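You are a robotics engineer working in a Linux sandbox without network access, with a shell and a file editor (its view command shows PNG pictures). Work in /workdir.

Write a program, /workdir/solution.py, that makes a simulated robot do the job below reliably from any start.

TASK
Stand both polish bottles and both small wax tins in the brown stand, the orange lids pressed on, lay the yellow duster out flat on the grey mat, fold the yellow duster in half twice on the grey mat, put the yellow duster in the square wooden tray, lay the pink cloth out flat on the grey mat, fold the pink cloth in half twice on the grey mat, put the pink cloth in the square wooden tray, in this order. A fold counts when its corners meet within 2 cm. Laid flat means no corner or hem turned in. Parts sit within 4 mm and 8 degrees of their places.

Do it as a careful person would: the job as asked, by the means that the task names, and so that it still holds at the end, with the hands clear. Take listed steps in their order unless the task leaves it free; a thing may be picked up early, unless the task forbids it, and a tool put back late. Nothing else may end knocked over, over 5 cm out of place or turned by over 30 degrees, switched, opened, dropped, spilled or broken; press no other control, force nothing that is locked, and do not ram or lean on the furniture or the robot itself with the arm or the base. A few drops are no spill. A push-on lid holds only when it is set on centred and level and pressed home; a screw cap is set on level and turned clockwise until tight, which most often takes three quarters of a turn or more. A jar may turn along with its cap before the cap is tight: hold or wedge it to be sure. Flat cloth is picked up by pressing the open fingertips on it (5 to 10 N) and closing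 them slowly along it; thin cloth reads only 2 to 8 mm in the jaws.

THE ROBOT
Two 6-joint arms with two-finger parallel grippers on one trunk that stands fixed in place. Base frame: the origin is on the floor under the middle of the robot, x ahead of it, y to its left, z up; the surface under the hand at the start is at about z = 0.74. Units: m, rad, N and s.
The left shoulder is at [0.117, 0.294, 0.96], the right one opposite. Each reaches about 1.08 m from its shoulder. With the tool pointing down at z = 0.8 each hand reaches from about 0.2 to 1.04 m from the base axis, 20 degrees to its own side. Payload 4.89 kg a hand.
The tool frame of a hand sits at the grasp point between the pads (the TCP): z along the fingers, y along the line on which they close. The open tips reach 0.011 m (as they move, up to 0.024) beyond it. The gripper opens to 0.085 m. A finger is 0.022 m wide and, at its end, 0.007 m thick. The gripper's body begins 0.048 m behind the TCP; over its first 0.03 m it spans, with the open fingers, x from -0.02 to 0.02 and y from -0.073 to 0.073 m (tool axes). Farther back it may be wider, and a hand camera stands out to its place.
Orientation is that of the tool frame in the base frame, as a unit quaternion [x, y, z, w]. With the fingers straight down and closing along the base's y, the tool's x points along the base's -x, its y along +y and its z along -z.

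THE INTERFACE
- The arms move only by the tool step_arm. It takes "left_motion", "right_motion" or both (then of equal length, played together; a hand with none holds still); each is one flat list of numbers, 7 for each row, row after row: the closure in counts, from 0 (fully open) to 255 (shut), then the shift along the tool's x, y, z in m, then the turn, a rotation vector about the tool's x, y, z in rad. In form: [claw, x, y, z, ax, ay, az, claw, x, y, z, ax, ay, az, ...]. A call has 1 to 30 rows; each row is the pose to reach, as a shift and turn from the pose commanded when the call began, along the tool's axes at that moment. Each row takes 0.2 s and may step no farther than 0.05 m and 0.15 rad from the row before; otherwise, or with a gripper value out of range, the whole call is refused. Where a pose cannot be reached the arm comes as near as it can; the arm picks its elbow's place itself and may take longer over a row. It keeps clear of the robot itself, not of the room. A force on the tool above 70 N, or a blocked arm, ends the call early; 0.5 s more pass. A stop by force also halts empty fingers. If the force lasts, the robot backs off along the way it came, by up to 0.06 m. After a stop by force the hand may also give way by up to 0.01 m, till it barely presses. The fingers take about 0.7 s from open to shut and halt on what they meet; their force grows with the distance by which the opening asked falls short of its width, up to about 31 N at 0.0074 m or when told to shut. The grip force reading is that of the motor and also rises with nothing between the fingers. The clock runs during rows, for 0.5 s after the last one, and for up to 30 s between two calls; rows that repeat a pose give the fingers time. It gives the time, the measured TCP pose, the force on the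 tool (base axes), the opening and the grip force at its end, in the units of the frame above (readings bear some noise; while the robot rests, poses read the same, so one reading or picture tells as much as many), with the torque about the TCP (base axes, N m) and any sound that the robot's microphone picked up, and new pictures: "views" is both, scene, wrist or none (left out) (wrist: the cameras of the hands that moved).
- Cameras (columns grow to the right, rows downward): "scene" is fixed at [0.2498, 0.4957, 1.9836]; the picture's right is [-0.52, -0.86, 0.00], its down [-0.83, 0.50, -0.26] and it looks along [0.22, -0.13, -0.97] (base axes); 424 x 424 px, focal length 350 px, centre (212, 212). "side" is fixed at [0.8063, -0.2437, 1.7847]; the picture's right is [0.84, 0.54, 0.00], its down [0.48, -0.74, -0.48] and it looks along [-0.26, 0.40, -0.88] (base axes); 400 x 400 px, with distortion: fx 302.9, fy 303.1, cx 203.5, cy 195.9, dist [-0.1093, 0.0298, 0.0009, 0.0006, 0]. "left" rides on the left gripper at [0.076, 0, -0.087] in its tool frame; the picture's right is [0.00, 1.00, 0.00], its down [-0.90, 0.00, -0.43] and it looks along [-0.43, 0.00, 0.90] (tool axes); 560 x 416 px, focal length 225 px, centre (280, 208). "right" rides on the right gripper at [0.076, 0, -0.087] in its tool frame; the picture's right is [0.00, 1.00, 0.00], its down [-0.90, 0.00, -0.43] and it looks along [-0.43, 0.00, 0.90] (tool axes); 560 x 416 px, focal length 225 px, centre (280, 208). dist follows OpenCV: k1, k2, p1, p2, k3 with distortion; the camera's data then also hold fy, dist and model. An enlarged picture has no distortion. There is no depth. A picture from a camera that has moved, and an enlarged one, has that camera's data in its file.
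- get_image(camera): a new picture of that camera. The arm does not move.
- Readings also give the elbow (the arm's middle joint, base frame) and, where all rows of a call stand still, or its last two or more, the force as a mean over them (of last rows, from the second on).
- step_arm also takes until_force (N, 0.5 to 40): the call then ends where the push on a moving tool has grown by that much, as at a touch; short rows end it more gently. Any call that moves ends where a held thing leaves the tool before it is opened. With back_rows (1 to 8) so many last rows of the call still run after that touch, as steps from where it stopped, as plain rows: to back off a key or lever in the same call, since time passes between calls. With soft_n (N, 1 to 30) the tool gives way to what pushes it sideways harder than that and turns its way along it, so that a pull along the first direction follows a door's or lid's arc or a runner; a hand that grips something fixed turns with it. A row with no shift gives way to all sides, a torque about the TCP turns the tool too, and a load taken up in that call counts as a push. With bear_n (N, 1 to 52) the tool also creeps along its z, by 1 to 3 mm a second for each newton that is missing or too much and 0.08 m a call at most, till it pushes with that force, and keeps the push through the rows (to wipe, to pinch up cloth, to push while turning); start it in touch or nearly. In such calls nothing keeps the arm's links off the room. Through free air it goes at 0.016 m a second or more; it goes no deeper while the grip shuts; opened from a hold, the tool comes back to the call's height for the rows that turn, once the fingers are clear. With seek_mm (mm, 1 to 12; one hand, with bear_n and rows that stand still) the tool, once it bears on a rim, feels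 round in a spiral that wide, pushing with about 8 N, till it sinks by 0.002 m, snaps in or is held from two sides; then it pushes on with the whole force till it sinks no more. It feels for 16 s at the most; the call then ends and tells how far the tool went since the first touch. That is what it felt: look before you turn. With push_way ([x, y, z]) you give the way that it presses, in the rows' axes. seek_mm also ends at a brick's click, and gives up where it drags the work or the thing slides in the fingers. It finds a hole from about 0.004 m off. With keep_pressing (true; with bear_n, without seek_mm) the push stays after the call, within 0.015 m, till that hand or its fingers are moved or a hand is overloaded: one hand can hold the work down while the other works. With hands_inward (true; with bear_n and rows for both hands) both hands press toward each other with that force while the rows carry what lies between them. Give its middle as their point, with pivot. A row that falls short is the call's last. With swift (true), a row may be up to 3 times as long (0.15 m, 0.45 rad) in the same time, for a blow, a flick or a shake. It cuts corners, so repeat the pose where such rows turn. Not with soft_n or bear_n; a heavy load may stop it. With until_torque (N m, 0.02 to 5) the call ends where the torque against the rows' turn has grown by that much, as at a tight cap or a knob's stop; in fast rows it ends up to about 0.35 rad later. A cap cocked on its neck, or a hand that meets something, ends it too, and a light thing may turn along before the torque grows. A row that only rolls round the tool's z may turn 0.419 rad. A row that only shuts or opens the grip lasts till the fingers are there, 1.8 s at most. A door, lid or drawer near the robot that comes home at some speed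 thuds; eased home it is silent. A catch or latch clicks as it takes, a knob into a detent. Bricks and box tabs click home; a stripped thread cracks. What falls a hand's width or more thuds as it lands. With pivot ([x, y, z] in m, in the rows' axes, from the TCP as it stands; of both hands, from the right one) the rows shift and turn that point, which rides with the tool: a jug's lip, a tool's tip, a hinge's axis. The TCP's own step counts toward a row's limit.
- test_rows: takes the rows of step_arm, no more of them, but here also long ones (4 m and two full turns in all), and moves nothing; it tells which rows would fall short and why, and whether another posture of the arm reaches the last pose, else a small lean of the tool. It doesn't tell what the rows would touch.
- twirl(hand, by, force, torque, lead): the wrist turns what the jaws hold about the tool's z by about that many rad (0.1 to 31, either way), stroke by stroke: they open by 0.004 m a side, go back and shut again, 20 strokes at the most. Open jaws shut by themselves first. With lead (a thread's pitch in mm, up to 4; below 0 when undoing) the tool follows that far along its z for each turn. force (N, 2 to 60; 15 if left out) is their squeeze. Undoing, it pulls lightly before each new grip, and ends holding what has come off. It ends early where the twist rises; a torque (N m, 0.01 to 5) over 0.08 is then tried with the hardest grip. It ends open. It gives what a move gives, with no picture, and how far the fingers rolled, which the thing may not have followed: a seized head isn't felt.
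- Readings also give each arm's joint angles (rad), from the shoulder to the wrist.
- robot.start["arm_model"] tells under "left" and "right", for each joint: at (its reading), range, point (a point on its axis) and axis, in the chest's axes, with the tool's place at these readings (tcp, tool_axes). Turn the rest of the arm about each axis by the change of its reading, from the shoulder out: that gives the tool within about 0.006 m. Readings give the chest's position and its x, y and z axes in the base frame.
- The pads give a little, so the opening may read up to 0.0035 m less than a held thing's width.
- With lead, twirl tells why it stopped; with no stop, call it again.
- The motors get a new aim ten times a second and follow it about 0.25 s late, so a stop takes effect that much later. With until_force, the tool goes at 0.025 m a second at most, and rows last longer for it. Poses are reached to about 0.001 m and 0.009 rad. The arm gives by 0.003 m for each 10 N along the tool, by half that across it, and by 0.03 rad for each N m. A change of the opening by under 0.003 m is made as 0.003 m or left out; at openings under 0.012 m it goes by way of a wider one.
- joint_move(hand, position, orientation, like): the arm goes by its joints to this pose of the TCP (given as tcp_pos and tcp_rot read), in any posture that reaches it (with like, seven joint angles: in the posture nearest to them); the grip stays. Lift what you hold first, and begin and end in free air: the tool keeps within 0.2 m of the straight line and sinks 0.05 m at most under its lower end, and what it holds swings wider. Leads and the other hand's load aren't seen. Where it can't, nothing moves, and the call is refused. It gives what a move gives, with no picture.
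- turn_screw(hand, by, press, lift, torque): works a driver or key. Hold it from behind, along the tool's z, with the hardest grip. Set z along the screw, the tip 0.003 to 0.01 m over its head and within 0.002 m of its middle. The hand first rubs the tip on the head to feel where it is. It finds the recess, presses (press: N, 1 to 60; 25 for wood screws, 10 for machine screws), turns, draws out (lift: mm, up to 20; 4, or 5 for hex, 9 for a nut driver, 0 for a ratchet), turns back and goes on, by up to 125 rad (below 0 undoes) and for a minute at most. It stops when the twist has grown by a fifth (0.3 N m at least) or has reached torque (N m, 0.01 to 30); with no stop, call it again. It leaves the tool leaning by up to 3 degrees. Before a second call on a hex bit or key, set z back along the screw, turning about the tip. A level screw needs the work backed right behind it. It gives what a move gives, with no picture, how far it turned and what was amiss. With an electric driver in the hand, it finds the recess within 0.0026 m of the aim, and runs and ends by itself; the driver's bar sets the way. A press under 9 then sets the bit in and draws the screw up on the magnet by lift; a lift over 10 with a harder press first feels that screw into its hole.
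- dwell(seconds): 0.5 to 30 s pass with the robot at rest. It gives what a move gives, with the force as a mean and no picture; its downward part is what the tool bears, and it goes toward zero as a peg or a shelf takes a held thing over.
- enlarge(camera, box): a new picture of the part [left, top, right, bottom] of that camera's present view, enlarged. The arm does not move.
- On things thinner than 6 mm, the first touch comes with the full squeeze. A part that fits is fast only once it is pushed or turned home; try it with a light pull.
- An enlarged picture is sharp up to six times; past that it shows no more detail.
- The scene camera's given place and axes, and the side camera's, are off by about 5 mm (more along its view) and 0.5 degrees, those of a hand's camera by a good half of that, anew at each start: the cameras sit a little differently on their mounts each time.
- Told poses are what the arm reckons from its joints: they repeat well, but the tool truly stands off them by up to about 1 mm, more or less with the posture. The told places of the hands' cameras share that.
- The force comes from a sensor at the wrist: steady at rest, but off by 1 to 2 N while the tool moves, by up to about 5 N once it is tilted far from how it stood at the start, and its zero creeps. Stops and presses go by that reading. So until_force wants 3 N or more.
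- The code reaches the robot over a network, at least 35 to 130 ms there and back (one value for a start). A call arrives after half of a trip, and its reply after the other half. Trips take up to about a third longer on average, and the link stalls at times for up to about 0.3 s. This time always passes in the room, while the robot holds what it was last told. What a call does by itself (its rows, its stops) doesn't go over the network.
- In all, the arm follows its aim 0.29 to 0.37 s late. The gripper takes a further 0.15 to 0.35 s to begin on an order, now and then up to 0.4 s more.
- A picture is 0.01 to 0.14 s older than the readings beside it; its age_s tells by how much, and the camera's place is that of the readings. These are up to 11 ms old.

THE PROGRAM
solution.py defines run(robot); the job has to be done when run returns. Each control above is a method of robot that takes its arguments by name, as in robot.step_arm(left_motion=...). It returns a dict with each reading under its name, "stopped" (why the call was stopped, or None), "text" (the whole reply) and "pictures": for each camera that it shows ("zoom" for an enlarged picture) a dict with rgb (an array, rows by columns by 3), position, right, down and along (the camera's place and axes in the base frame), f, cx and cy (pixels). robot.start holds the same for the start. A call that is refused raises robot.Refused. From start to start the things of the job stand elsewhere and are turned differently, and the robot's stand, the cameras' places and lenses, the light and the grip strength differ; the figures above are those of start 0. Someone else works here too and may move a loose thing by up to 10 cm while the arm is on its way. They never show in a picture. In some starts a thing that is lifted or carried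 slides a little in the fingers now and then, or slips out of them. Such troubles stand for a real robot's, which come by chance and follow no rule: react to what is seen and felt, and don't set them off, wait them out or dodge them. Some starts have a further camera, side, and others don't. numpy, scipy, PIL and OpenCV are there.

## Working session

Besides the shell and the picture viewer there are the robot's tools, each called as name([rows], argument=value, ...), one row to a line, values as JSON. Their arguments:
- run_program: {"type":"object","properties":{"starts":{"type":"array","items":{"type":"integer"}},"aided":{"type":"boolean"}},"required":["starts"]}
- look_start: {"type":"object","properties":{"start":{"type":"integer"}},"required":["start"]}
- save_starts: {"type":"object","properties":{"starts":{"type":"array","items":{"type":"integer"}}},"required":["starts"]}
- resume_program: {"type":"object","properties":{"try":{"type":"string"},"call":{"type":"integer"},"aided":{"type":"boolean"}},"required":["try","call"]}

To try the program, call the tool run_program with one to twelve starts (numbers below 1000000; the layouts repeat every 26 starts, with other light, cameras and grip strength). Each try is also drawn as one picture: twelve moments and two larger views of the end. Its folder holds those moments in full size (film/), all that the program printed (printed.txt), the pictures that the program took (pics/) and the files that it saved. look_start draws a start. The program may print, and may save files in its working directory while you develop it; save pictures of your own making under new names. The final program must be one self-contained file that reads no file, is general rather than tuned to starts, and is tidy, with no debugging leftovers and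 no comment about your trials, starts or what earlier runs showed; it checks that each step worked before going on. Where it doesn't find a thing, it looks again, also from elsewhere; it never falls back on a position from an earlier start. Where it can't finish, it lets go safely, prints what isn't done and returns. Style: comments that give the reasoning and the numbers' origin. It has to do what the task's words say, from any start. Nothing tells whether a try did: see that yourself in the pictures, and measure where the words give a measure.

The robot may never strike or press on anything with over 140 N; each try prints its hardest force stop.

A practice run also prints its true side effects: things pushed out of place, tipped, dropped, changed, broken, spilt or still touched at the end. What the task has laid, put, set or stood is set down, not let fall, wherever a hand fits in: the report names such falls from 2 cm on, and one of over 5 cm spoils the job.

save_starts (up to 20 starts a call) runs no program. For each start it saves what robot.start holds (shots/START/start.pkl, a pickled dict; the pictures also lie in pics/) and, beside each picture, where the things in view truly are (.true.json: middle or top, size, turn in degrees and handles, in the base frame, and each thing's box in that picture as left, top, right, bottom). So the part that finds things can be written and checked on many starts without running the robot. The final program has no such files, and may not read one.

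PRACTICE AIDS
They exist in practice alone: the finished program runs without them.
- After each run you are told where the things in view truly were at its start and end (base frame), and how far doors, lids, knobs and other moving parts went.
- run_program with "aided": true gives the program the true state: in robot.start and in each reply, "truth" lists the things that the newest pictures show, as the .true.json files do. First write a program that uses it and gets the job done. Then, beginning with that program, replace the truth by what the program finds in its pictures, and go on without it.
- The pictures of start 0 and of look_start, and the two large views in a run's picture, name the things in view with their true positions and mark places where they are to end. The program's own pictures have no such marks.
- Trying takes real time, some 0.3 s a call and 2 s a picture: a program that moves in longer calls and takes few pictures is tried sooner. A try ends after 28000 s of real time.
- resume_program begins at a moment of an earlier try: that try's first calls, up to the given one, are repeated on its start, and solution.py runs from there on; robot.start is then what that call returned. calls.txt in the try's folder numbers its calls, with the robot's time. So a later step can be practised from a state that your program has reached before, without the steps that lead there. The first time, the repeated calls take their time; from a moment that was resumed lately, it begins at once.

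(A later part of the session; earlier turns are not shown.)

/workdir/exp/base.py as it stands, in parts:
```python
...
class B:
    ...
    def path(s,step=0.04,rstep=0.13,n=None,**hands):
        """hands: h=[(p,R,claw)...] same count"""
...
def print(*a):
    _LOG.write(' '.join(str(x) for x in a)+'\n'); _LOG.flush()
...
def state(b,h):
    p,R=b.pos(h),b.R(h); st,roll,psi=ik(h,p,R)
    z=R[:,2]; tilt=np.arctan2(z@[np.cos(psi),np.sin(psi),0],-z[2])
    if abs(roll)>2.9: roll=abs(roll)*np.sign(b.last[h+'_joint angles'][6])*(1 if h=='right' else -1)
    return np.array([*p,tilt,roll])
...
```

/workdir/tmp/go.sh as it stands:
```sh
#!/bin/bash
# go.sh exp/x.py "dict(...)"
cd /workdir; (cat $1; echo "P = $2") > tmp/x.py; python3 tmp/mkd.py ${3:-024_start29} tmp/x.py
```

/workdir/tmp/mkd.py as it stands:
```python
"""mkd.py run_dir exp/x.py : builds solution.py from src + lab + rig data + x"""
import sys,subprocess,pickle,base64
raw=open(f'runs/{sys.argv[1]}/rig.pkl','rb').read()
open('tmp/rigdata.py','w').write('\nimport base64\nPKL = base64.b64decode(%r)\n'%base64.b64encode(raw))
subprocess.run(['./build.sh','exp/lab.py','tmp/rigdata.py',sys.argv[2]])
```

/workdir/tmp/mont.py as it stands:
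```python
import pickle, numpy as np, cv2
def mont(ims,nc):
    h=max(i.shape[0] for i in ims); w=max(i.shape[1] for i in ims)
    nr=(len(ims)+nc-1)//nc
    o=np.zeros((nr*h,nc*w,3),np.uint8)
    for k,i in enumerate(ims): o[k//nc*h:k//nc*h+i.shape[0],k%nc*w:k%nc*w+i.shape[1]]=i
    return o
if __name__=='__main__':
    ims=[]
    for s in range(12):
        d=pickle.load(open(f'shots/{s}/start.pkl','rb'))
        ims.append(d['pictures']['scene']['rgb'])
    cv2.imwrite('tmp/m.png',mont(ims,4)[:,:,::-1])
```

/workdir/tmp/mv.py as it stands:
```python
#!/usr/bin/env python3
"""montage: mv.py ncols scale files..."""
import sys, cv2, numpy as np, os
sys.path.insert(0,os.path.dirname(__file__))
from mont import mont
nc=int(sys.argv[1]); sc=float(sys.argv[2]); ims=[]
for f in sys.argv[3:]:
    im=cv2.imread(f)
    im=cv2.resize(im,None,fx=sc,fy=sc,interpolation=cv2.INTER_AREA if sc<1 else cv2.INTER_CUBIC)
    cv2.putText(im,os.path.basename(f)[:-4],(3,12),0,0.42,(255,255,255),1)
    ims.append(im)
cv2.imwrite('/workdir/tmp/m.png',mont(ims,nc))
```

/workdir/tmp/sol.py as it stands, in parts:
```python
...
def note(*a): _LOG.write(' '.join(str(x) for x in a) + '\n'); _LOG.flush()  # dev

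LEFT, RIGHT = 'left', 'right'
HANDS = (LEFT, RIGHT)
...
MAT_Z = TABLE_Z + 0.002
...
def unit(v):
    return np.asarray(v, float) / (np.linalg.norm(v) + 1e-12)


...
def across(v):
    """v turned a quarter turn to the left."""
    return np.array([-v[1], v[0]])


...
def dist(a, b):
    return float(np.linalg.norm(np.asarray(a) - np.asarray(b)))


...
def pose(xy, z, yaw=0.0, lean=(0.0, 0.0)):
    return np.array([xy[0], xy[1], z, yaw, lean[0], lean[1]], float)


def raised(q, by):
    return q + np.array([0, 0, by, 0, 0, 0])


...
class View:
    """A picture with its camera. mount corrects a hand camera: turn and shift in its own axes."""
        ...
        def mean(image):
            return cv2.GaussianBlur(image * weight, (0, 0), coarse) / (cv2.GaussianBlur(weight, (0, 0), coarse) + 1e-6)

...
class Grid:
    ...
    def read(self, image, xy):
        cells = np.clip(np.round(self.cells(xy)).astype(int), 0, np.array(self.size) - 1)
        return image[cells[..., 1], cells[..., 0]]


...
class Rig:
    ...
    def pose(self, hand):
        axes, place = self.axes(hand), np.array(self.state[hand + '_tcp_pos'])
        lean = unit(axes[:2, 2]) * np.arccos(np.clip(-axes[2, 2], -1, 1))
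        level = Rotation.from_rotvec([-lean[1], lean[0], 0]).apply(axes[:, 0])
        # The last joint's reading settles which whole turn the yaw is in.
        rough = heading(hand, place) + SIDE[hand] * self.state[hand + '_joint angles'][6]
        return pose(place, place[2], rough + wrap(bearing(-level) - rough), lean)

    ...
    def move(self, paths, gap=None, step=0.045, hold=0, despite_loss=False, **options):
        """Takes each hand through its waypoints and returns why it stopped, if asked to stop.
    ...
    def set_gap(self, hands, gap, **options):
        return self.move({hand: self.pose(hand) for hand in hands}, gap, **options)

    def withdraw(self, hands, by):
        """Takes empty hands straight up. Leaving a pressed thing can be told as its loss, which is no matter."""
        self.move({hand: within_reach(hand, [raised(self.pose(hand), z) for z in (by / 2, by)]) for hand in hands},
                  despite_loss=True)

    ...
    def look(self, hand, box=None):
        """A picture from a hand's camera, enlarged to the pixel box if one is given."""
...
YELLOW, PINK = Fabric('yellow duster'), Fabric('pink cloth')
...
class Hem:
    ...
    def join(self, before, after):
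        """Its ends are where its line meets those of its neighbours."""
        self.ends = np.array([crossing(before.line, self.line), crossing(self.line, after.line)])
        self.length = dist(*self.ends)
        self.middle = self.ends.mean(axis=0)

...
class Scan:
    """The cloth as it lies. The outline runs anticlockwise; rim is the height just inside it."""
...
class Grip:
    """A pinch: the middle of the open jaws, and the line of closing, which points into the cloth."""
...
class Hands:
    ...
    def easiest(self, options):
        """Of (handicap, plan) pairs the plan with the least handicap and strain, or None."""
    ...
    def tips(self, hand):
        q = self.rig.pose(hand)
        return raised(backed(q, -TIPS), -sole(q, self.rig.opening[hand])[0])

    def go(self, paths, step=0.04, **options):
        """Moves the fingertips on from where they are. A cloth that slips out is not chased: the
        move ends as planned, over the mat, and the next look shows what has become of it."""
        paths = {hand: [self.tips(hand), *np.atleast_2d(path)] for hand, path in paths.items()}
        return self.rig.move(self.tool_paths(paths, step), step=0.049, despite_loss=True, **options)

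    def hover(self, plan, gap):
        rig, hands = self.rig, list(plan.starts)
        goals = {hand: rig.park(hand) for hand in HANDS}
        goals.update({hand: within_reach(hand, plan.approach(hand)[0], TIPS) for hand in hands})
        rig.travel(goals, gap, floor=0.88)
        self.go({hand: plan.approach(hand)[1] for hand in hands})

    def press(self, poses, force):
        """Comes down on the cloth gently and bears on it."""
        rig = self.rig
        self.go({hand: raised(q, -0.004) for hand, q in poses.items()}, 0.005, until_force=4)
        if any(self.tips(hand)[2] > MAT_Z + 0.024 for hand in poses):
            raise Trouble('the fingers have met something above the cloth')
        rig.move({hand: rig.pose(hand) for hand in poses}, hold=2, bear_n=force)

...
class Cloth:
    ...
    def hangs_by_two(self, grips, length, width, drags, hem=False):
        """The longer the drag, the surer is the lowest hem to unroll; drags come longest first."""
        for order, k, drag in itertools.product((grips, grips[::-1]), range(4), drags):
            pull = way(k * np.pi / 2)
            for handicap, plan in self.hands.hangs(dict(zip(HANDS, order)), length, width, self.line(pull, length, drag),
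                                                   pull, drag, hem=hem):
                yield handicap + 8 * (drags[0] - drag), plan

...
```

```bash
cd /workdir && cat > tmp/f2.py <<'E'
import glob,re,sys,ast,numpy as np
for d in sorted(glob.glob('runs/%s_*'%sys.argv[1])):
    L=open(d+'/log.txt').read().split('\n')
    for i,l in enumerate(L):
        if l.startswith(sys.argv[2]):
            prev=[x for x in L[:i] if x.startswith('scan')][-1].split()
            j=i+1; blk=[]
            while j<len(L) and not L[j].startswith('scan'): blk.append(L[j]); j+=1
            if j>=len(L): continue
            nx=L[j].split()
            def at(tag):
                x=[b for b in blk if b.startswith('    @ '+tag)]
                return x[0].split(tag)[1].replace(' ','') if x else ''
            gaps=[re.findall(r'\(([\d.e-]+), ',b) for b in blk if b.startswith('  lifted')]
            print(d[-3:],prev[1]+prev[2],'E1',prev[10],'->',nx[10],nx[12],' '.join(l.split()[1:3]),re.search(r'\] (-?[\d.]+) ',l)[1],gaps and gaps[0],'up',at('up'),'laid',at('laid'))
E
python3 tmp/f2.py 037 FOLD2
```

```text
108 y5 E1 11 -> 16 22 0.014 0.046 -0.0 ['0.004'] up [[-31,41,-165],[-10,45,-164],[0,53,-167],[-45,44,-162]] laid [[-154,91,-14],[-146,83,-14],[-139,91,-14],[-148,106,-14]]
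109 y8 E1 12 -> 77 132 0.02 0.046 0.03 ['0.0023'] up [[67,35,-160],[-29,62,-160],[-6,-19,-195],[15,-7,-194]] laid [[-87,48,-15],[-161,51,-15],[-180,-45,-13],[-137,-40,-15]]
109 y43 E1 9 -> 41 85 0.014 0.036 -0.01 ['0.0029'] up [[-35,63,-156],[56,55,-149],[58,66,-158],[-34,66,-155]] laid [[-150,94,-14],[-73,60,3],[-106,83,-10],[-148,103,-15]]
110 y10 E1 19 -> 41 74 0.02 0.046 -0.04 ['0.0023'] up [[53,-34,-187],[23,-67,-165],[-27,-31,-168],[-14,-19,-194]] laid [[-158,-48,-1],[-156,-75,-6],[-171,-45,11],[-189,-13,-14]]
110 y18 E1 18 -> 46 63 0.02 0.046 0.04 ['0.0055'] up [[5,36,-179],[-24,44,-172],[-30,22,-178],[-4,44,-170]] laid [[-134,19,-14],[-166,71,-12],[-175,47,-12],[-143,63,-14]]
111 y11 E1 11 -> 42 126 0.02 0.036 -0.01 ['0.0032'] up [[-3,57,-162],[2,57,-158],[-32,49,-163],[-61,25,-151]] laid [[-127,115,-8],[-135,95,1],[-163,36,2],[-160,-6,8]]
111 y16 E1 22 -> 36 59 0.014 0.046 -0.02 ['0.0027'] up [[-32,-42,-173],[-37,-71,-173],[-5,-31,-183],[-20,-26,-174]] laid [[-171,-30,-16],[-178,-66,-11],[-170,-24,-16],[-165,-9,-12]]
112 y9 E1 17 -> 26 91 0.014 0.036 -0.0 ['0.002'] up [[-54,-21,-170],[35,-46,-164],[54,0,-192],[-32,-5,-198]] laid [[-172,19,-8],[-115,-49,-15],[-129,-26,-15],[-175,6,-15]]
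112 y21 E1 14 -> 21 59 0.014 0.046 0.0 ['0.0036'] up [[-41,-59,-166],[-19,-43,-161],[-15,-44,-163],[-34,-65,-153]] laid [[-166,-77,-12],[-143,-54,-16],[-141,-33,-16],[-151,-90,-15]]
112 y26 E1 12 -> 21 56 0.014 0.046 -0.0 ['0.0052'] up [[-13,-46,-182],[1,-30,-174],[10,-31,-175],[-12,-56,-169]] laid [[-175,-66,-12],[-151,-38,-14],[-143,-30,-14],[-161,-82,-9]]
113 y5 E1 11 -> 33 53 0.02 0.046 0.03 ['0.0048'] up [[-11,77,-165],[13,50,-161],[11,46,-172],[-5,69,-165]] laid [[-165,79,-13],[-133,41,-8],[-161,26,-14],[-163,64,-12]]
114 y29 E1 21 -> 48 58 0.02 0.036 0.01 ['0.0036'] up [[5,-41,-172],[17,-72,-160],[18,-46,-177],[20,-36,-172]] laid [[-164,-82,4],[-122,-104,-14],[-164,-81,-9],[-167,-70,-5]]
115 y5 E1 16 -> 70 120 0.014 0.046 0.02 ['0.002'] up [[4,32,-181],[8,-16,-196],[18,-21,-199],[7,69,-170]] laid [[-177,0,-16],[-173,-54,-15],[-161,-52,-15],[-156,67,-15]]
115 y10 E1 10 -> 24 33 0.014 0.036 -0.01 ['0.0032'] up [[-36,-52,-167],[23,-54,-166],[30,-32,-171],[-25,-58,-168]] laid [[-172,-69,-9],[-147,-59,1],[-158,-39,-3],[-168,-65,-6]]
116 y6 E1 11 -> 31 56 0.014 0.046 -0.0 ['0.0035'] up [[3,16,-174],[19,58,-168],[35,60,-164],[7,26,-164]] laid [[-177,23,-9],[-159,76,-15],[-143,51,-15],[-171,42,-11]]
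116 y15 E1 14 -> 17 31 0.014 0.046 0.01 ['0.0035'] up [[8,58,-165],[-25,70,-163],[-20,53,-180],[1,42,-180]] laid [[-152,67,-14],[-154,84,-14],[-166,57,-14],[-166,55,-14]]
117 y5 E1 18 -> 69 81 0.014 0.046 0.01 ['0.0028'] up [[17,-84,-156],[13,-44,-157],[18,-45,-167],[18,-55,-163]] laid [[-95,-109,-14],[-159,-70,-11],[-166,-71,-12],[-155,-77,-15]]
117 y33 E1 21 -> 47 91 0.014 0.046 -0.03 ['0.0043'] up [[6,-26,-178],[-2,-7,-184],[6,46,-189],[-14,-35,-168]] laid [[-162,-19,-11],[-160,6,-14],[-182,46,-14],[-172,-42,-14]]
118 y7 E1 13 -> 21 33 0.014 0.046 -0.0 ['0.0032'] up [[-7,-55,-168],[-23,-42,-169],[-25,-46,-171],[-17,-56,-167]] laid [[-150,-82,-14],[-163,-59,-7],[-164,-79,-14],[-156,-92,-14]]
118 y23 E1 16 -> 17 31 0.02 0.046 0.01 ['0.0056'] up [[15,-52,-170],[38,-56,-154],[46,-68,-156],[-2,-60,-164]] laid [[-163,-68,-14],[-141,-65,-14],[-134,-81,-14],[-162,-74,-2]]
118 y31 E1 16 -> 21 34 0.014 0.046 0.01 ['0.0024'] up [[1,51,-170],[29,50,-166],[28,54,-172],[23,74,-169]] laid [[-173,68,-5],[-152,47,-11],[-166,60,-13],[-157,81,-11]]
```

```bash
cd /workdir && python3 - <<'E'
import cv2,numpy as np,sys
sys.path.insert(0,'tmp')
from mont import mont
L=[(108,5),(109,43),(111,11),(112,21),(113,5),(115,10),(116,6),(116,15),(117,5),(118,7),(118,23),(112,26)]
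ims=[]
for s,k in L:
    a=cv2.imread(f'runs/037_start{s}/scan_y{k+1:02d}.png'); b=cv2.imread(f'runs/037_start{s}/scan_y{k:02d}.png')
    t=np.hstack([a[130:390,130:390],a[650:910,130:390]])
    cv2.putText(t,f'{s}:{k+1}',(3,12),0,0.5,(255,255,255),1)
    ims.append(t)
cv2.imwrite('tmp/m.png',mont(ims,3))
E
```

```text
(no output)
```

View /workdir/tmp/m.png

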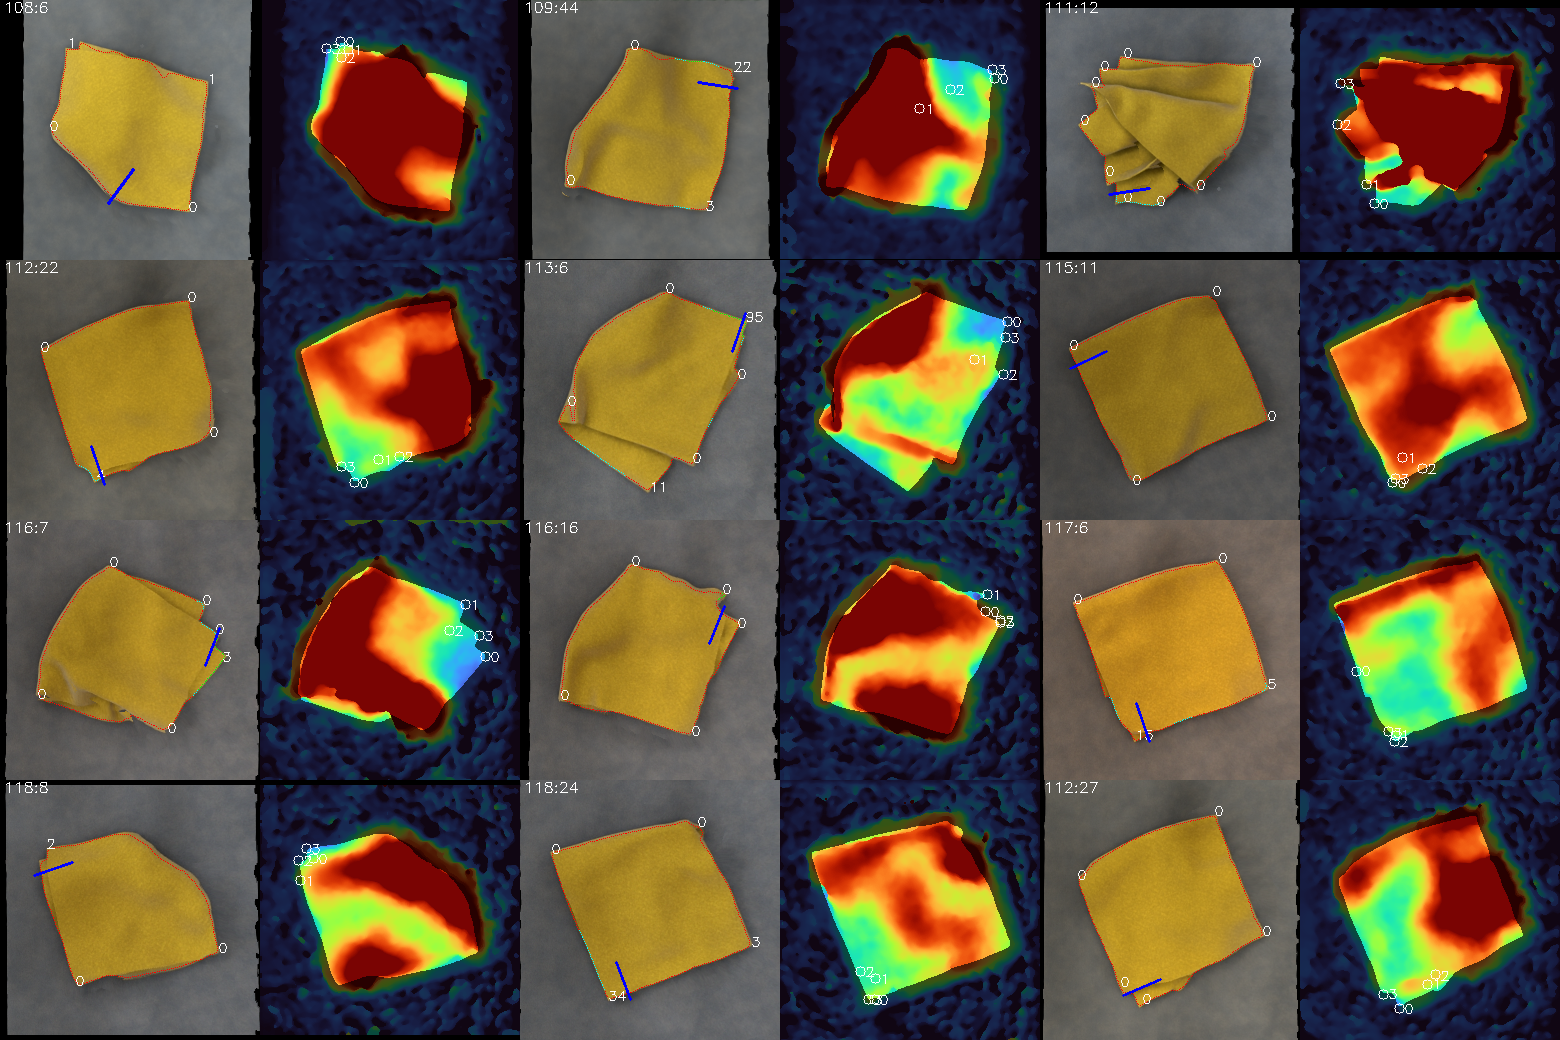

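```bash
cd /workdir && cat > tmp/f3.py <<'E'
import glob,re,sys,ast,numpy as np
for d in sorted(glob.glob('runs/%s_*'%sys.argv[1])):
    L=open(d+'/log.txt').read().split('\n')
    for i,l in enumerate(L):
        if l.startswith(('UNFOLD','PAIR')):
            pl=[x for x in L[:i] if x.startswith('scan')][-1]; prev=pl.split()
            if not (0.44<float(prev[8])<0.56 and int(prev[10])<70 and int(prev[12])>250): continue
            j=i+1; blk=[]
            while j<len(L) and not L[j].startswith('scan'): blk.append(L[j]); j+=1
            if j>=len(L): continue
            nx=L[j].split()
            def at(tag):
                x=[b for b in blk if b.startswith('    @ '+tag)]
                return x[0].split(tag)[1].replace(' ','') if x else ''
            gaps=[re.findall(r'\(([\d.e-]+), ',b) for b in blk if b.startswith('  lifted')]
            if l.startswith('UNFOLD'): print(d[-3:],prev[1]+prev[2],'E1',prev[10],'->',nx[8],nx[10],gaps and gaps[0],'P',at('pressed'),'L',at('lifted'))
            else: print(d[-3:],prev[1]+prev[2],'E1',prev[10],'->',nx[8],nx[10],gaps and gaps[0],l[:40])
E
python3 tmp/f3.py 037; grep -n "scan y 5" runs/037_start113/log.txt | cut -c1-200; head -5 runs/037_start113/calls.txt
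```

```text
108 p23 E1 26 -> 0.50 19 ['0.0029', '0.0029'] P [[14,-147,3],[13,140,1],[5,150,19],[6,-144,23]] L [[-2,-145,3],[3,131,-1],[1,140,28],[-2,-141,28]]
108 p24 E1 19 -> 0.53 42 ['0.0019', '0.0029'] PAIR 0.28 False 0.26 [1. 0.] flip 0.39
108 p26 E1 45 -> 0.52 38 ['0.0', '0.0'] PAIR 0.95 True 0.24 [-1.  0.] flip 0.34
108 p27 E1 38 -> 0.51 37 ['0.0', '0.0016'] PAIR 0.24 False 0.17 [-1.  0.] flip 0.39
108 p28 E1 37 -> 0.52 43 ['0.0', '0.0024'] PAIR 0.29 False 0.19 [-1.  0.] flip 0.39
108 p29 E1 43 -> 0.52 27 ['0.0', '0.0024'] PAIR 0.22 False 0.23 [-1.  0.] flip 0.39
108 p30 E1 27 -> 0.53 21 ['0.0', '0.0'] PAIR 0.26 False 0.12 [-1.  0.] flip 0.39
108 p31 E1 21 -> 0.50 22 ['0.0', '0.0019'] PAIR 0.4 False 0.24 [-1.  0.] flip 0.39
108 p32 E1 22 -> 0.43 230 ['0.0019', '0.0032'] PAIR 0.15 False 0.24 [-1.  0.] flip 0.39
109 y26 E1 30 -> 0.48 203 ['0.0029', '0.0023'] P [[13,-156,9],[0,-145,6],[8,160,1],[3,141,24]] L [[1,-156,3],[15,-142,-14],[0,156,-4],[-1,137,23]]
109 y39 E1 27 -> 0.98 293 ['0.002', '0.0032'] P [[17,-159,2],[-1,-143,13],[10,161,1],[3,157,1]] L [[23,-157,-21],[3,-141,12],[-3,158,-1],[10,151,-10]]
110 y14 E1 26 -> 0.50 146 ['0.0031', '0.0023'] P [[21,147,10],[7,161,1],[9,-155,9],[-6,-159,2]] L [[5,142,20],[21,156,-23],[-4,-156,12],[-4,-152,-2]]
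110 y28 E1 23 -> 0.98 288 ['0.002', '0.0027'] P [[22,-152,2],[-2,-158,0],[7,158,0],[-2,154,16]] L [[6,-152,-4],[8,-156,-25],[16,157,-26],[-4,152,23]]
110 y30 E1 26 -> 0.48 180 ['0.0027', '0.002'] P [[13,153,11],[13,-136,13],[9,-149,0],[-2,133,0]] L [[4,147,27],[0,-130,19],[22,-146,-24],[1,133,-2]]
112 y40 E1 26 -> 0.50 12 ['0.0036', '0.0036'] P [[13,156,2],[-13,142,8],[11,-154,20],[13,-155,7]] L [[0,151,6],[0,136,13],[-1,-157,33],[1,-148,11]]
112 y41 E1 12 -> 0.49 14 ['0.0029', '0.0029'] PAIR 0.27 False 0.27 [-1.  0.] plain 0.4
112 y42 E1 14 -> 0.49 20 ['0.0029', '0.0029'] PAIR 0.14 False 0.28 [-1.  0.] plain 0.3
113 y27 E1 24 -> 0.98 287 ['0.0021', '0.0027'] P [[14,-143,1],[6,139,20],[5,153,1],[7,-145,1]] L [[1,-138,2],[-9,146,16],[7,152,-23],[20,-135,-23]]
113 y32 E1 33 -> 0.50 31 ['0.0023', '0.0027'] P [[8,146,7],[-10,-131,1],[4,-145,26],[6,140,17]] L [[1,132,8],[0,-131,-1],[-1,-141,32],[0,127,12]]
113 y33 E1 31 -> 0.48 23 ['0.0023', '0.0023'] PAIR 0.27 False 0.25 [1. 0.] flip 0.39
113 y34 E1 23 -> 0.47 16 ['0.0', '0.0023'] PAIR 0.52 True 0.26 [-1.  0.] flip 0.39
113 y36 E1 16 -> 0.46 18 ['0.0', '0.0'] PAIR 0.31 False 0.18 [-1.  0.] flip 0.39
113 y37 E1 18 -> 1.00 277 ['0.0017', '0.0017'] PAIR 0.2 False 0.18 [-1.  0.] flip 0.39
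113 y42 E1 24 -> 0.98 281 ['0.0023', '0.0021'] P [[11,158,14],[-5,145,1],[1,-158,1],[-3,-138,20]] L [[3,154,13],[-2,147,-24],[23,-155,-24],[-3,-135,11]]
113 y47 E1 30 -> 0.51 27 ['0.0027', '0.0027'] P [[0,147,7],[-6,-134,1],[9,-152,17],[-5,125,21]] L [[-2,137,8],[2,-133,-1],[1,-146,31],[-2,119,12]]
113 y49 E1 27 -> 0.63 171 ['0.004', '0.0017'] PAIR 0.64 True 0.13 [1. 0.] flip 0.34
114 y10 E1 31 -> 0.52 102 ['0.002', '0.0023'] P [[10,-156,18],[-12,-145,1],[8,157,3],[7,152,18]] L [[3,-152,29],[4,-144,-13],[-1,138,6],[-1,132,26]]
114 y27 E1 25 -> 1.00 296 ['0.0029', '0.0016'] P [[15,-145,6],[9,137,22],[7,146,1],[5,-147,6]] L [[0,-141,0],[2,134,23],[17,150,-24],[20,-144,-19]]
115 y16 E1 26 -> 0.98 296 ['0.002', '0.0027'] P [[9,-154,16],[-13,-156,-1],[2,159,0],[13,159,0]] L [[2,-151,20],[3,-151,-27],[13,156,-23],[0,158,-4]]
115 y18 E1 24 -> 0.97 294 ['0.0025', '0.0027'] P [[11,-155,14],[-7,-158,0],[3,157,0],[11,159,0]] L [[2,-154,14],[4,-153,-25],[10,155,-23],[0,158,-2]]
115 y21 E1 38 -> 0.52 187 ['0.0025', '0.0032'] P [[11,-157,15],[-19,-140,-1],[3,155,0],[13,158,0]] L [[2,-150,16],[-8,-138,-25],[-1,146,-4],[0,156,-6]]
115 y30 E1 63 -> 0.54 202 ['0.0015', '0.004'] P [[12,-156,17],[-40,-129,4],[5,150,0],[11,158,1]] L [[4,-154,7],[-32,-129,-23],[-3,148,9],[-2,158,1]]
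117 y9 E1 51 -> 0.99 291 ['0.0019', '0.0025'] P [[12,148,6],[8,-145,6],[12,-148,2],[-26,115,1]] L [[-1,146,0],[3,-137,18],[27,-147,-21],[-14,113,-24]]
117 y15 E1 37 -> 0.54 231 ['0.0025', '0.0028'] P [[21,-167,9],[16,-157,7],[6,159,5],[2,138,21]] L [[8,-158,23],[24,-146,-11],[-7,155,11],[-7,132,26]]
117 y30 E1 27 -> 0.99 289 ['0.0028', '0.0025'] P [[8,141,3],[-1,-151,1],[13,-143,24],[12,137,3]] L [[25,137,-16],[11,-149,-23],[12,-130,12],[-1,134,1]]
117 y39 E1 24 -> 0.51 178 ['0.0031', '0.0028'] P [[-3,144,1],[6,-150,1],[13,-147,17],[5,135,15]] L [[15,134,-17],[3,-140,-1],[8,-152,6],[-3,123,16]]
118 y9 E1 36 -> 0.52 143 ['0.0024', '0.0036'] PAIR 0.68 True 0.28 [-1.  0.] plain 0.39
153:scan y 5 459.9 1001 area 0.0461 open 0.51 e1 11 e2 300 [0.92, 0.04, 0.21, 0.43] [[0.724, 0.304, 0.745], [0.43, 0.314, 0.745], [0.424, 0.321, 0.745], [0.72, 0.314, 0.743]]
513:scan y 50 1995.0 4491 area 0.0565 open 0.63 e1 171 e2 372 [0.81, 0.0, 0.0, 0.06, 0.16, 0.02, 0.0] [[0.483, 0.463, 0.743], [0.668, 0.378, 0.745], [0.802, 0.272, 0.743], [0.526, 0.305, 0.743]]
1 1.6 s step_arm
2 4.3 s step_arm
3 4.4 s get_image
4 6.9 s step_arm
5 7.0 s get_image
```

```bash
cd /workdir && python3 - <<'E'
import cv2,numpy as np,sys
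sys.path.insert(0,'tmp')
from mont import mont
L=[(108,5),(109,8),(111,11),(112,9),(113,5),(115,5),(116,6),(117,5),(118,7),(114,10),(110,10),(109,43)]
ims=[]
for s,k in L:
    a=cv2.imread(f'runs/037_start{s}/scan_y{k:02d}.png')
    t=np.hstack([a[80:440,80:440],a[600:960,80:440]])
    t=cv2.resize(t,None,fx=0.75,fy=0.75,interpolation=cv2.INTER_AREA)
    cv2.putText(t,f'{s}:{k}',(3,12),0,0.5,(255,255,255),1)
    ims.append(t)
cv2.imwrite('tmp/m.png',mont(ims,3))
E
```

```text
(no output)
```

View /workdir/tmp/m.png

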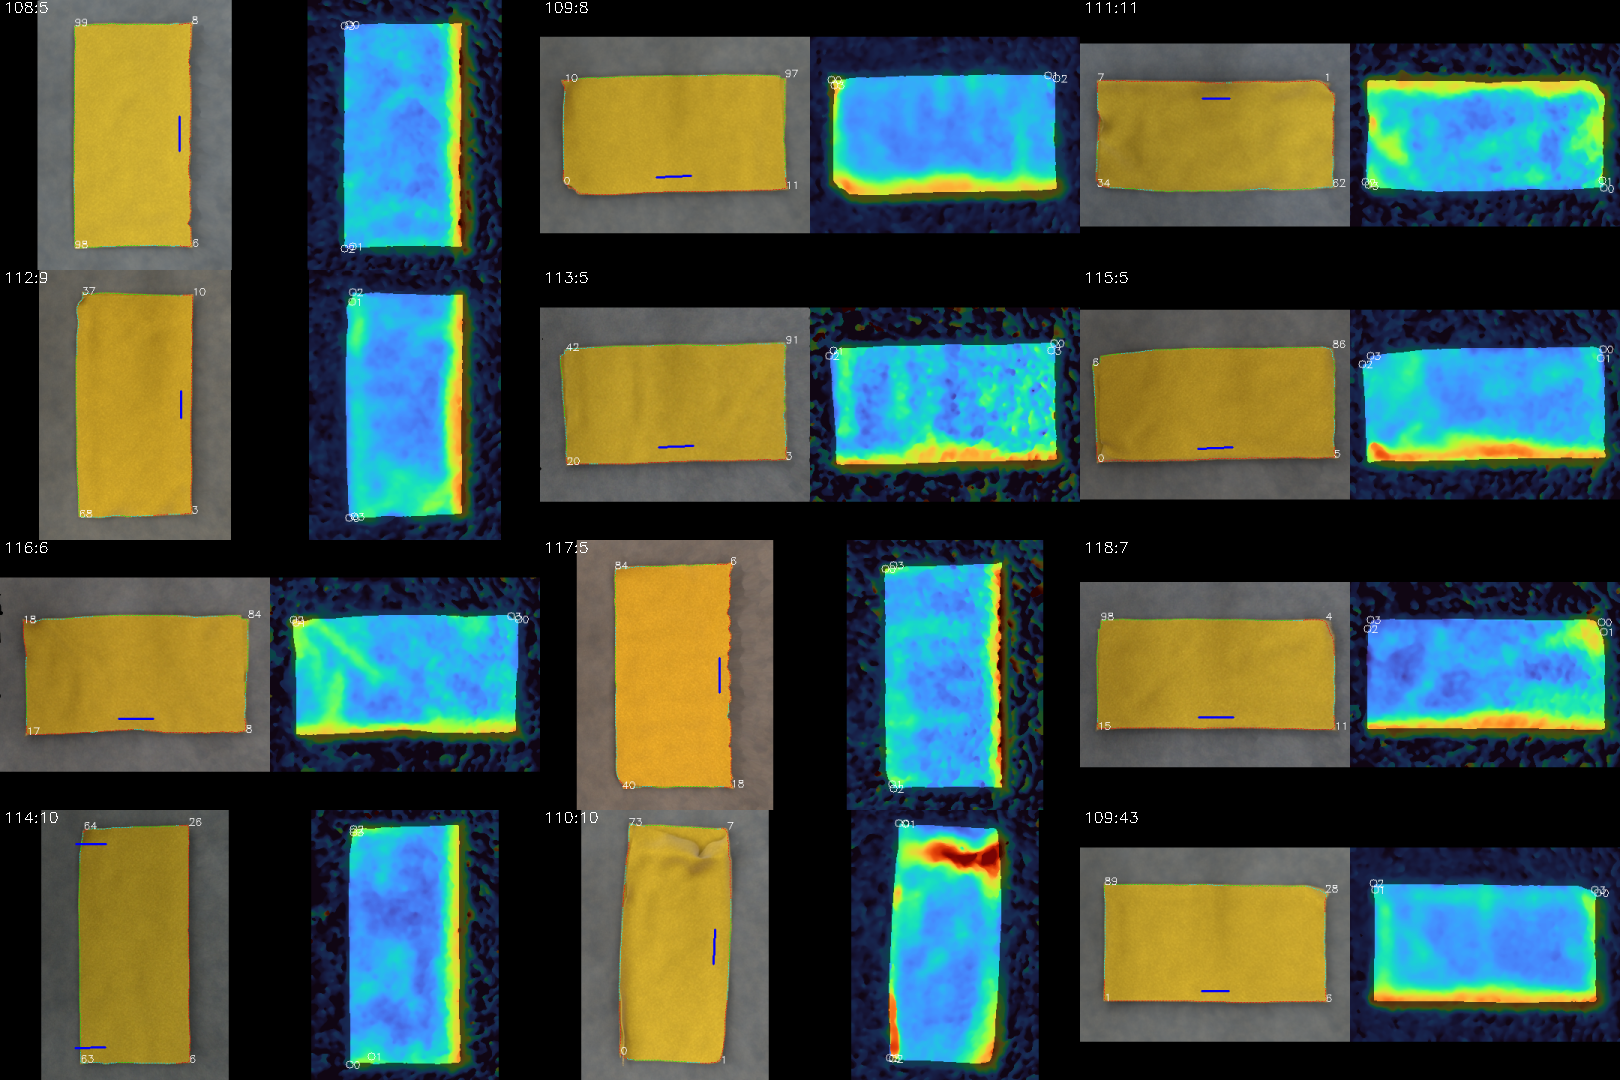

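```bash
cd /workdir && awk '$2>455 && $2<463' runs/037_start113/calls.txt; cat > exp/e7.py <<'E'


def run(robot):
    L = Lab(robot, PKL, YELLOW, (0.575, 0.385)); rig, hands, c = L.rig, L.hands, L.c
    def truth(h=LEFT):
        im = rig.look(h, [110, 110, 450, 362]).rgb[:, :, ::-1]
        cv2.imwrite('snap_%02d.png' % L.n, im); L.n += 1
        return np.array(next(t for t in rig.truth if t['name'] == c.fabric.name)['own_corners'])
    op, cl = np.array(P['open']), np.array(P['closed'])
    across_ = unit(cl - op); ax = -across(across_)
    gap, force = P['gap'], P['force']
    grips = [Grip(cl - P['ic'] * across_, ax, gap, force), Grip(op + P['io'] * across_, ax, gap, force)]
    H = 0.128
    plan = hands.easiest((hc, p) for hc, p in c.hangs_by_two(grips, H, dist(grips[0].xy, grips[1].xy), (0.11,)) if abs(p.turn) < 0.5)
    note(P, plan.pull, {h: q.round(3) for h, q in plan.starts.items()})
    def tell(tag, both=True):
        t = truth()
        if both: truth(RIGHT)
        mid = np.mean([hands.tips(h)[:3] for h in HANDS], axis=0)
        note('@', tag, rig.state['time'], [rig.gap(h) for h in HANDS], [rig.state[h + '_grip_force'] for h in HANDS], [round(float(hands.tips(h)[2]), 4) for h in HANDS], ((t - mid) @ np.array([[*plan.pull, 0], [*across(plan.pull), 0], [0, 0, 1]]).T * 1000).round().astype(int).tolist())
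    hands.hover(plan, gap); hands.press(plan.starts, force); tell('pressed', False)
    rig.move({h: [np.r_[rig.pose(h), g] for g in np.linspace(gap, P['stop'], 7)[1:]] for h in HANDS}, bear_n=force); tell('tent')
    rig.move({h: [np.r_[raised(rig.pose(h), P['ease']), g] for g in (P['stop'], P['stop'], 0, 0)] for h in HANDS}); tell('shut', False)
    hands.go({h: [raised(hands.tips(h), z) for z in (0.004, 0.008, 0.012, 0.025)] for h in HANDS}); tell('lifted')
    hands.go(plan.up, 0.035); tell('up')
    hands.go(plan.down, 0.03); tell('laid', False)
    rig.set_gap(HANDS, 0.036, despite_loss=True); rig.withdraw(HANDS, 0.07); tell('gone')
E
export PYTHONPATH=$PYTHONPATH:tmp; cat > tmp/ld.py <<'E'
import pickle,sys,os
os.chdir('/workdir/tmp')
from sol import *
os.chdir('/workdir')
def load(f):
    d=pickle.load(open(f,'rb'))
    vs=[View(p,d['mount']) for p in d['views']]
    sc=Scan(vs,d['grey'],YELLOW if d['name'].startswith('y') else PINK,d['centre'],d['half'],d.get('floor',MAT_Z))
    return d,sc
E
python3 - <<'E'
from ld import *
d,sc=load('runs/037_start113/scan_y05.pkl')
for h in sc.hems: print(h.at(h.length/2),h.inward,h.length,h.ends.tolist())
E
```

```text
262 455.9 s step_arm
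263 455.9 s enlarge
264 457.9 s step_arm
265 457.9 s enlarge
266 459.9 s step_arm
267 459.9 s enlarge
[0.4298 0.3871] [ 0.9972 -0.0744] 0.1573667831701132 [[0.43570217236071074, 0.46623155429453933], [0.423987498890001, 0.30930140782553206]]
[0.5732 0.3068] [0.0143 0.9999] 0.2990204549047377 [[0.423987498890001, 0.30930140782553206], [0.722977458659364, 0.305030997007949]]
[0.7236 0.3815] [-0.9998  0.0181] 0.153322677736488 [[0.722977458659364, 0.305030997007949], [0.7257453722145737, 0.45832868832402146]]
[0.5802 0.4618] [-0.0272 -0.9996] 0.29015084537532515 [[0.7257453722145737, 0.45832868832402146], [0.43570217236071074, 0.46623155429453933]]
```

```bash
cd /workdir && tmp/go.sh exp/e7.py "dict(open=(0.5735,0.3068),closed=(0.580,0.4618),gap=0.046,force=18,stop=0.018,ease=0.008,ic=0.02,io=0.014)" 037_start113
```

```text
(no output)
```

resume_program(try="037_start113", call=267, aided=true)

```text
start 113: the program ran to its end; ended at 493 s after 22 calls; force stops 0; side effects: none; picture: runs/038_start113/film.png
truly, at the start (base frame, m): small wax tin middle [0.36, 0.072, 0.758], turned 33.0 degrees; polish bottle middle [0.481, 0.022, 0.783], turned -169.0 degrees; small wax tin middle [0.563, 0.095, 0.758], turned -160.0 degrees; polish bottle middle [0.541, -0.034, 0.783], turned -99.0 degrees; orange tin lid middle [0.469, 0.096, 0.747], turned 127.0 degrees; orange tin lid middle [0.432, -0.102, 0.747], turned 65.0 degrees; yellow duster middle [0.475, 0.861, 0.761], its own corners [[0.472, 0.739, 0.743], [0.523, 0.826, 0.741], [0.427, 0.95, 0.755], [0.488, 0.778, 0.763]], 19% lying open; grey mat top [0.655, 0.405, 0.742], turned -90.0 degrees; cloth tray top [0.831, -0.023, 0.747], turned -90.0 degrees; pink cloth middle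 [0.726, 0.82, 0.763], its own corners [[0.723, 0.935, 0.751], [0.726, 0.842, 0.741], [0.691, 0.797, 0.767], [0.702, 0.894, 0.742]], 24% lying open; brown polish stand middle [0.64, -0.006, 0.755], turned -90.0 degrees; square wooden tray middle [0.831, -0.023, 0.757], turned -90.0 degrees
truly, at the end (base frame, m): small wax tin middle [0.641, 0.086, 0.772], turned 33.0 degrees; polish bottle middle [0.641, -0.048, 0.797], turned -170.0 degrees; small wax tin middle [0.641, 0.016, 0.772], turned -82.0 degrees; polish bottle middle [0.64, -0.106, 0.797], turned -103.0 degrees; orange tin lid middle [0.642, 0.016, 0.787], turned 125.0 degrees; orange tin lid middle [0.641, 0.086, 0.786], turned 68.0 degrees; yellow duster middle [0.626, 0.358, 0.747], its own corners [[0.56, 0.268, 0.743], [0.552, 0.306, 0.75], [0.548, 0.309, 0.75], [0.55, 0.282, 0.743]], 29% lying open; grey mat top [0.655, 0.405, 0.742], turned -90.0 degrees; cloth tray top [0.831, -0.023, 0.747], turned -90.0 degrees; pink cloth middle [0.726, 0.82, 0.763], its own corners [[0.723, 0.935, 0.751], [0.726, 0.842, 0.741], [0.691, 0.797, 0.767], [0.702, 0.894, 0.742]], 24% lying open; brown polish stand middle [0.64, -0.006, 0.755], turned -90.0 degrees; square wooden tray middle [0.831, -0.023, 0.757], turned -90.0 degrees
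```

```bash
cd /workdir; d=$(ls -d runs/* | tail -1); echo $d; cut -c1-330 $d/log.txt; python3 tmp/mv.py 4 0.75 $d/snap_*.png
```

```text
runs/038_start113
  plans 24 0.97
{'open': (0.5735, 0.3068), 'closed': (0.58, 0.4618), 'gap': 0.046, 'force': 18, 'stop': 0.018, 'ease': 0.008, 'ic': 0.02, 'io': 0.014} [1. 0.] {'left': array([ 0.579,  0.442,  0.742, -1.613, -0.008, -0.2  ]), 'right': array([0.574, 0.321, 0.742, 1.529, 0.008, 0.2  ])}
@ pressed 470.4 [0.0464, 0.0468] [3.2, 2.4] [0.7407, 0.74] [[146, -78, 5], [-147, -67, 5], [-153, -61, 6], [142, -68, 3]]
@ tent 475.0 [0.0168, 0.0164] [2.5, 2.6] [0.7433, 0.7426] [[131, -79, 2], [-132, -67, 2], [-139, -60, 3], [128, -69, 0]]
@ shut 481.8 [0.0048, 0.0044] [8.3, 36.0] [0.7448, 0.7429] [[131, -79, 1], [-128, -59, 1], [-135, -56, 1], [128, -69, -1]]
@ lifted 483.4 [0.0048, 0.0044] [8.4, 35.6] [0.7686, 0.7643] [[129, -77, -21], [-125, -55, -21], [-132, -52, -21], [126, -68, -23]]
@ up 486.5 [0.0048, 0.0044] [8.2, 35.9] [0.93, 0.9296] [[19, -74, -130], [-9, -32, -120], [-10, -31, -127], [16, -63, -133]]
@ laid 490.2 [0.0048, 0.0044] [8.5, 35.8] [0.7579, 0.7577] [[-114, -81, -15], [-125, -42, -9], [-127, -39, -10], [-124, -67, -15]]
@ gone 492.9 [0.0367, 0.0363] [0.1, 0.1] [0.8275, 0.8284] [[-114, -81, -85], [-122, -43, -78], [-126, -40, -78], [-124, -67, -85]]
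```

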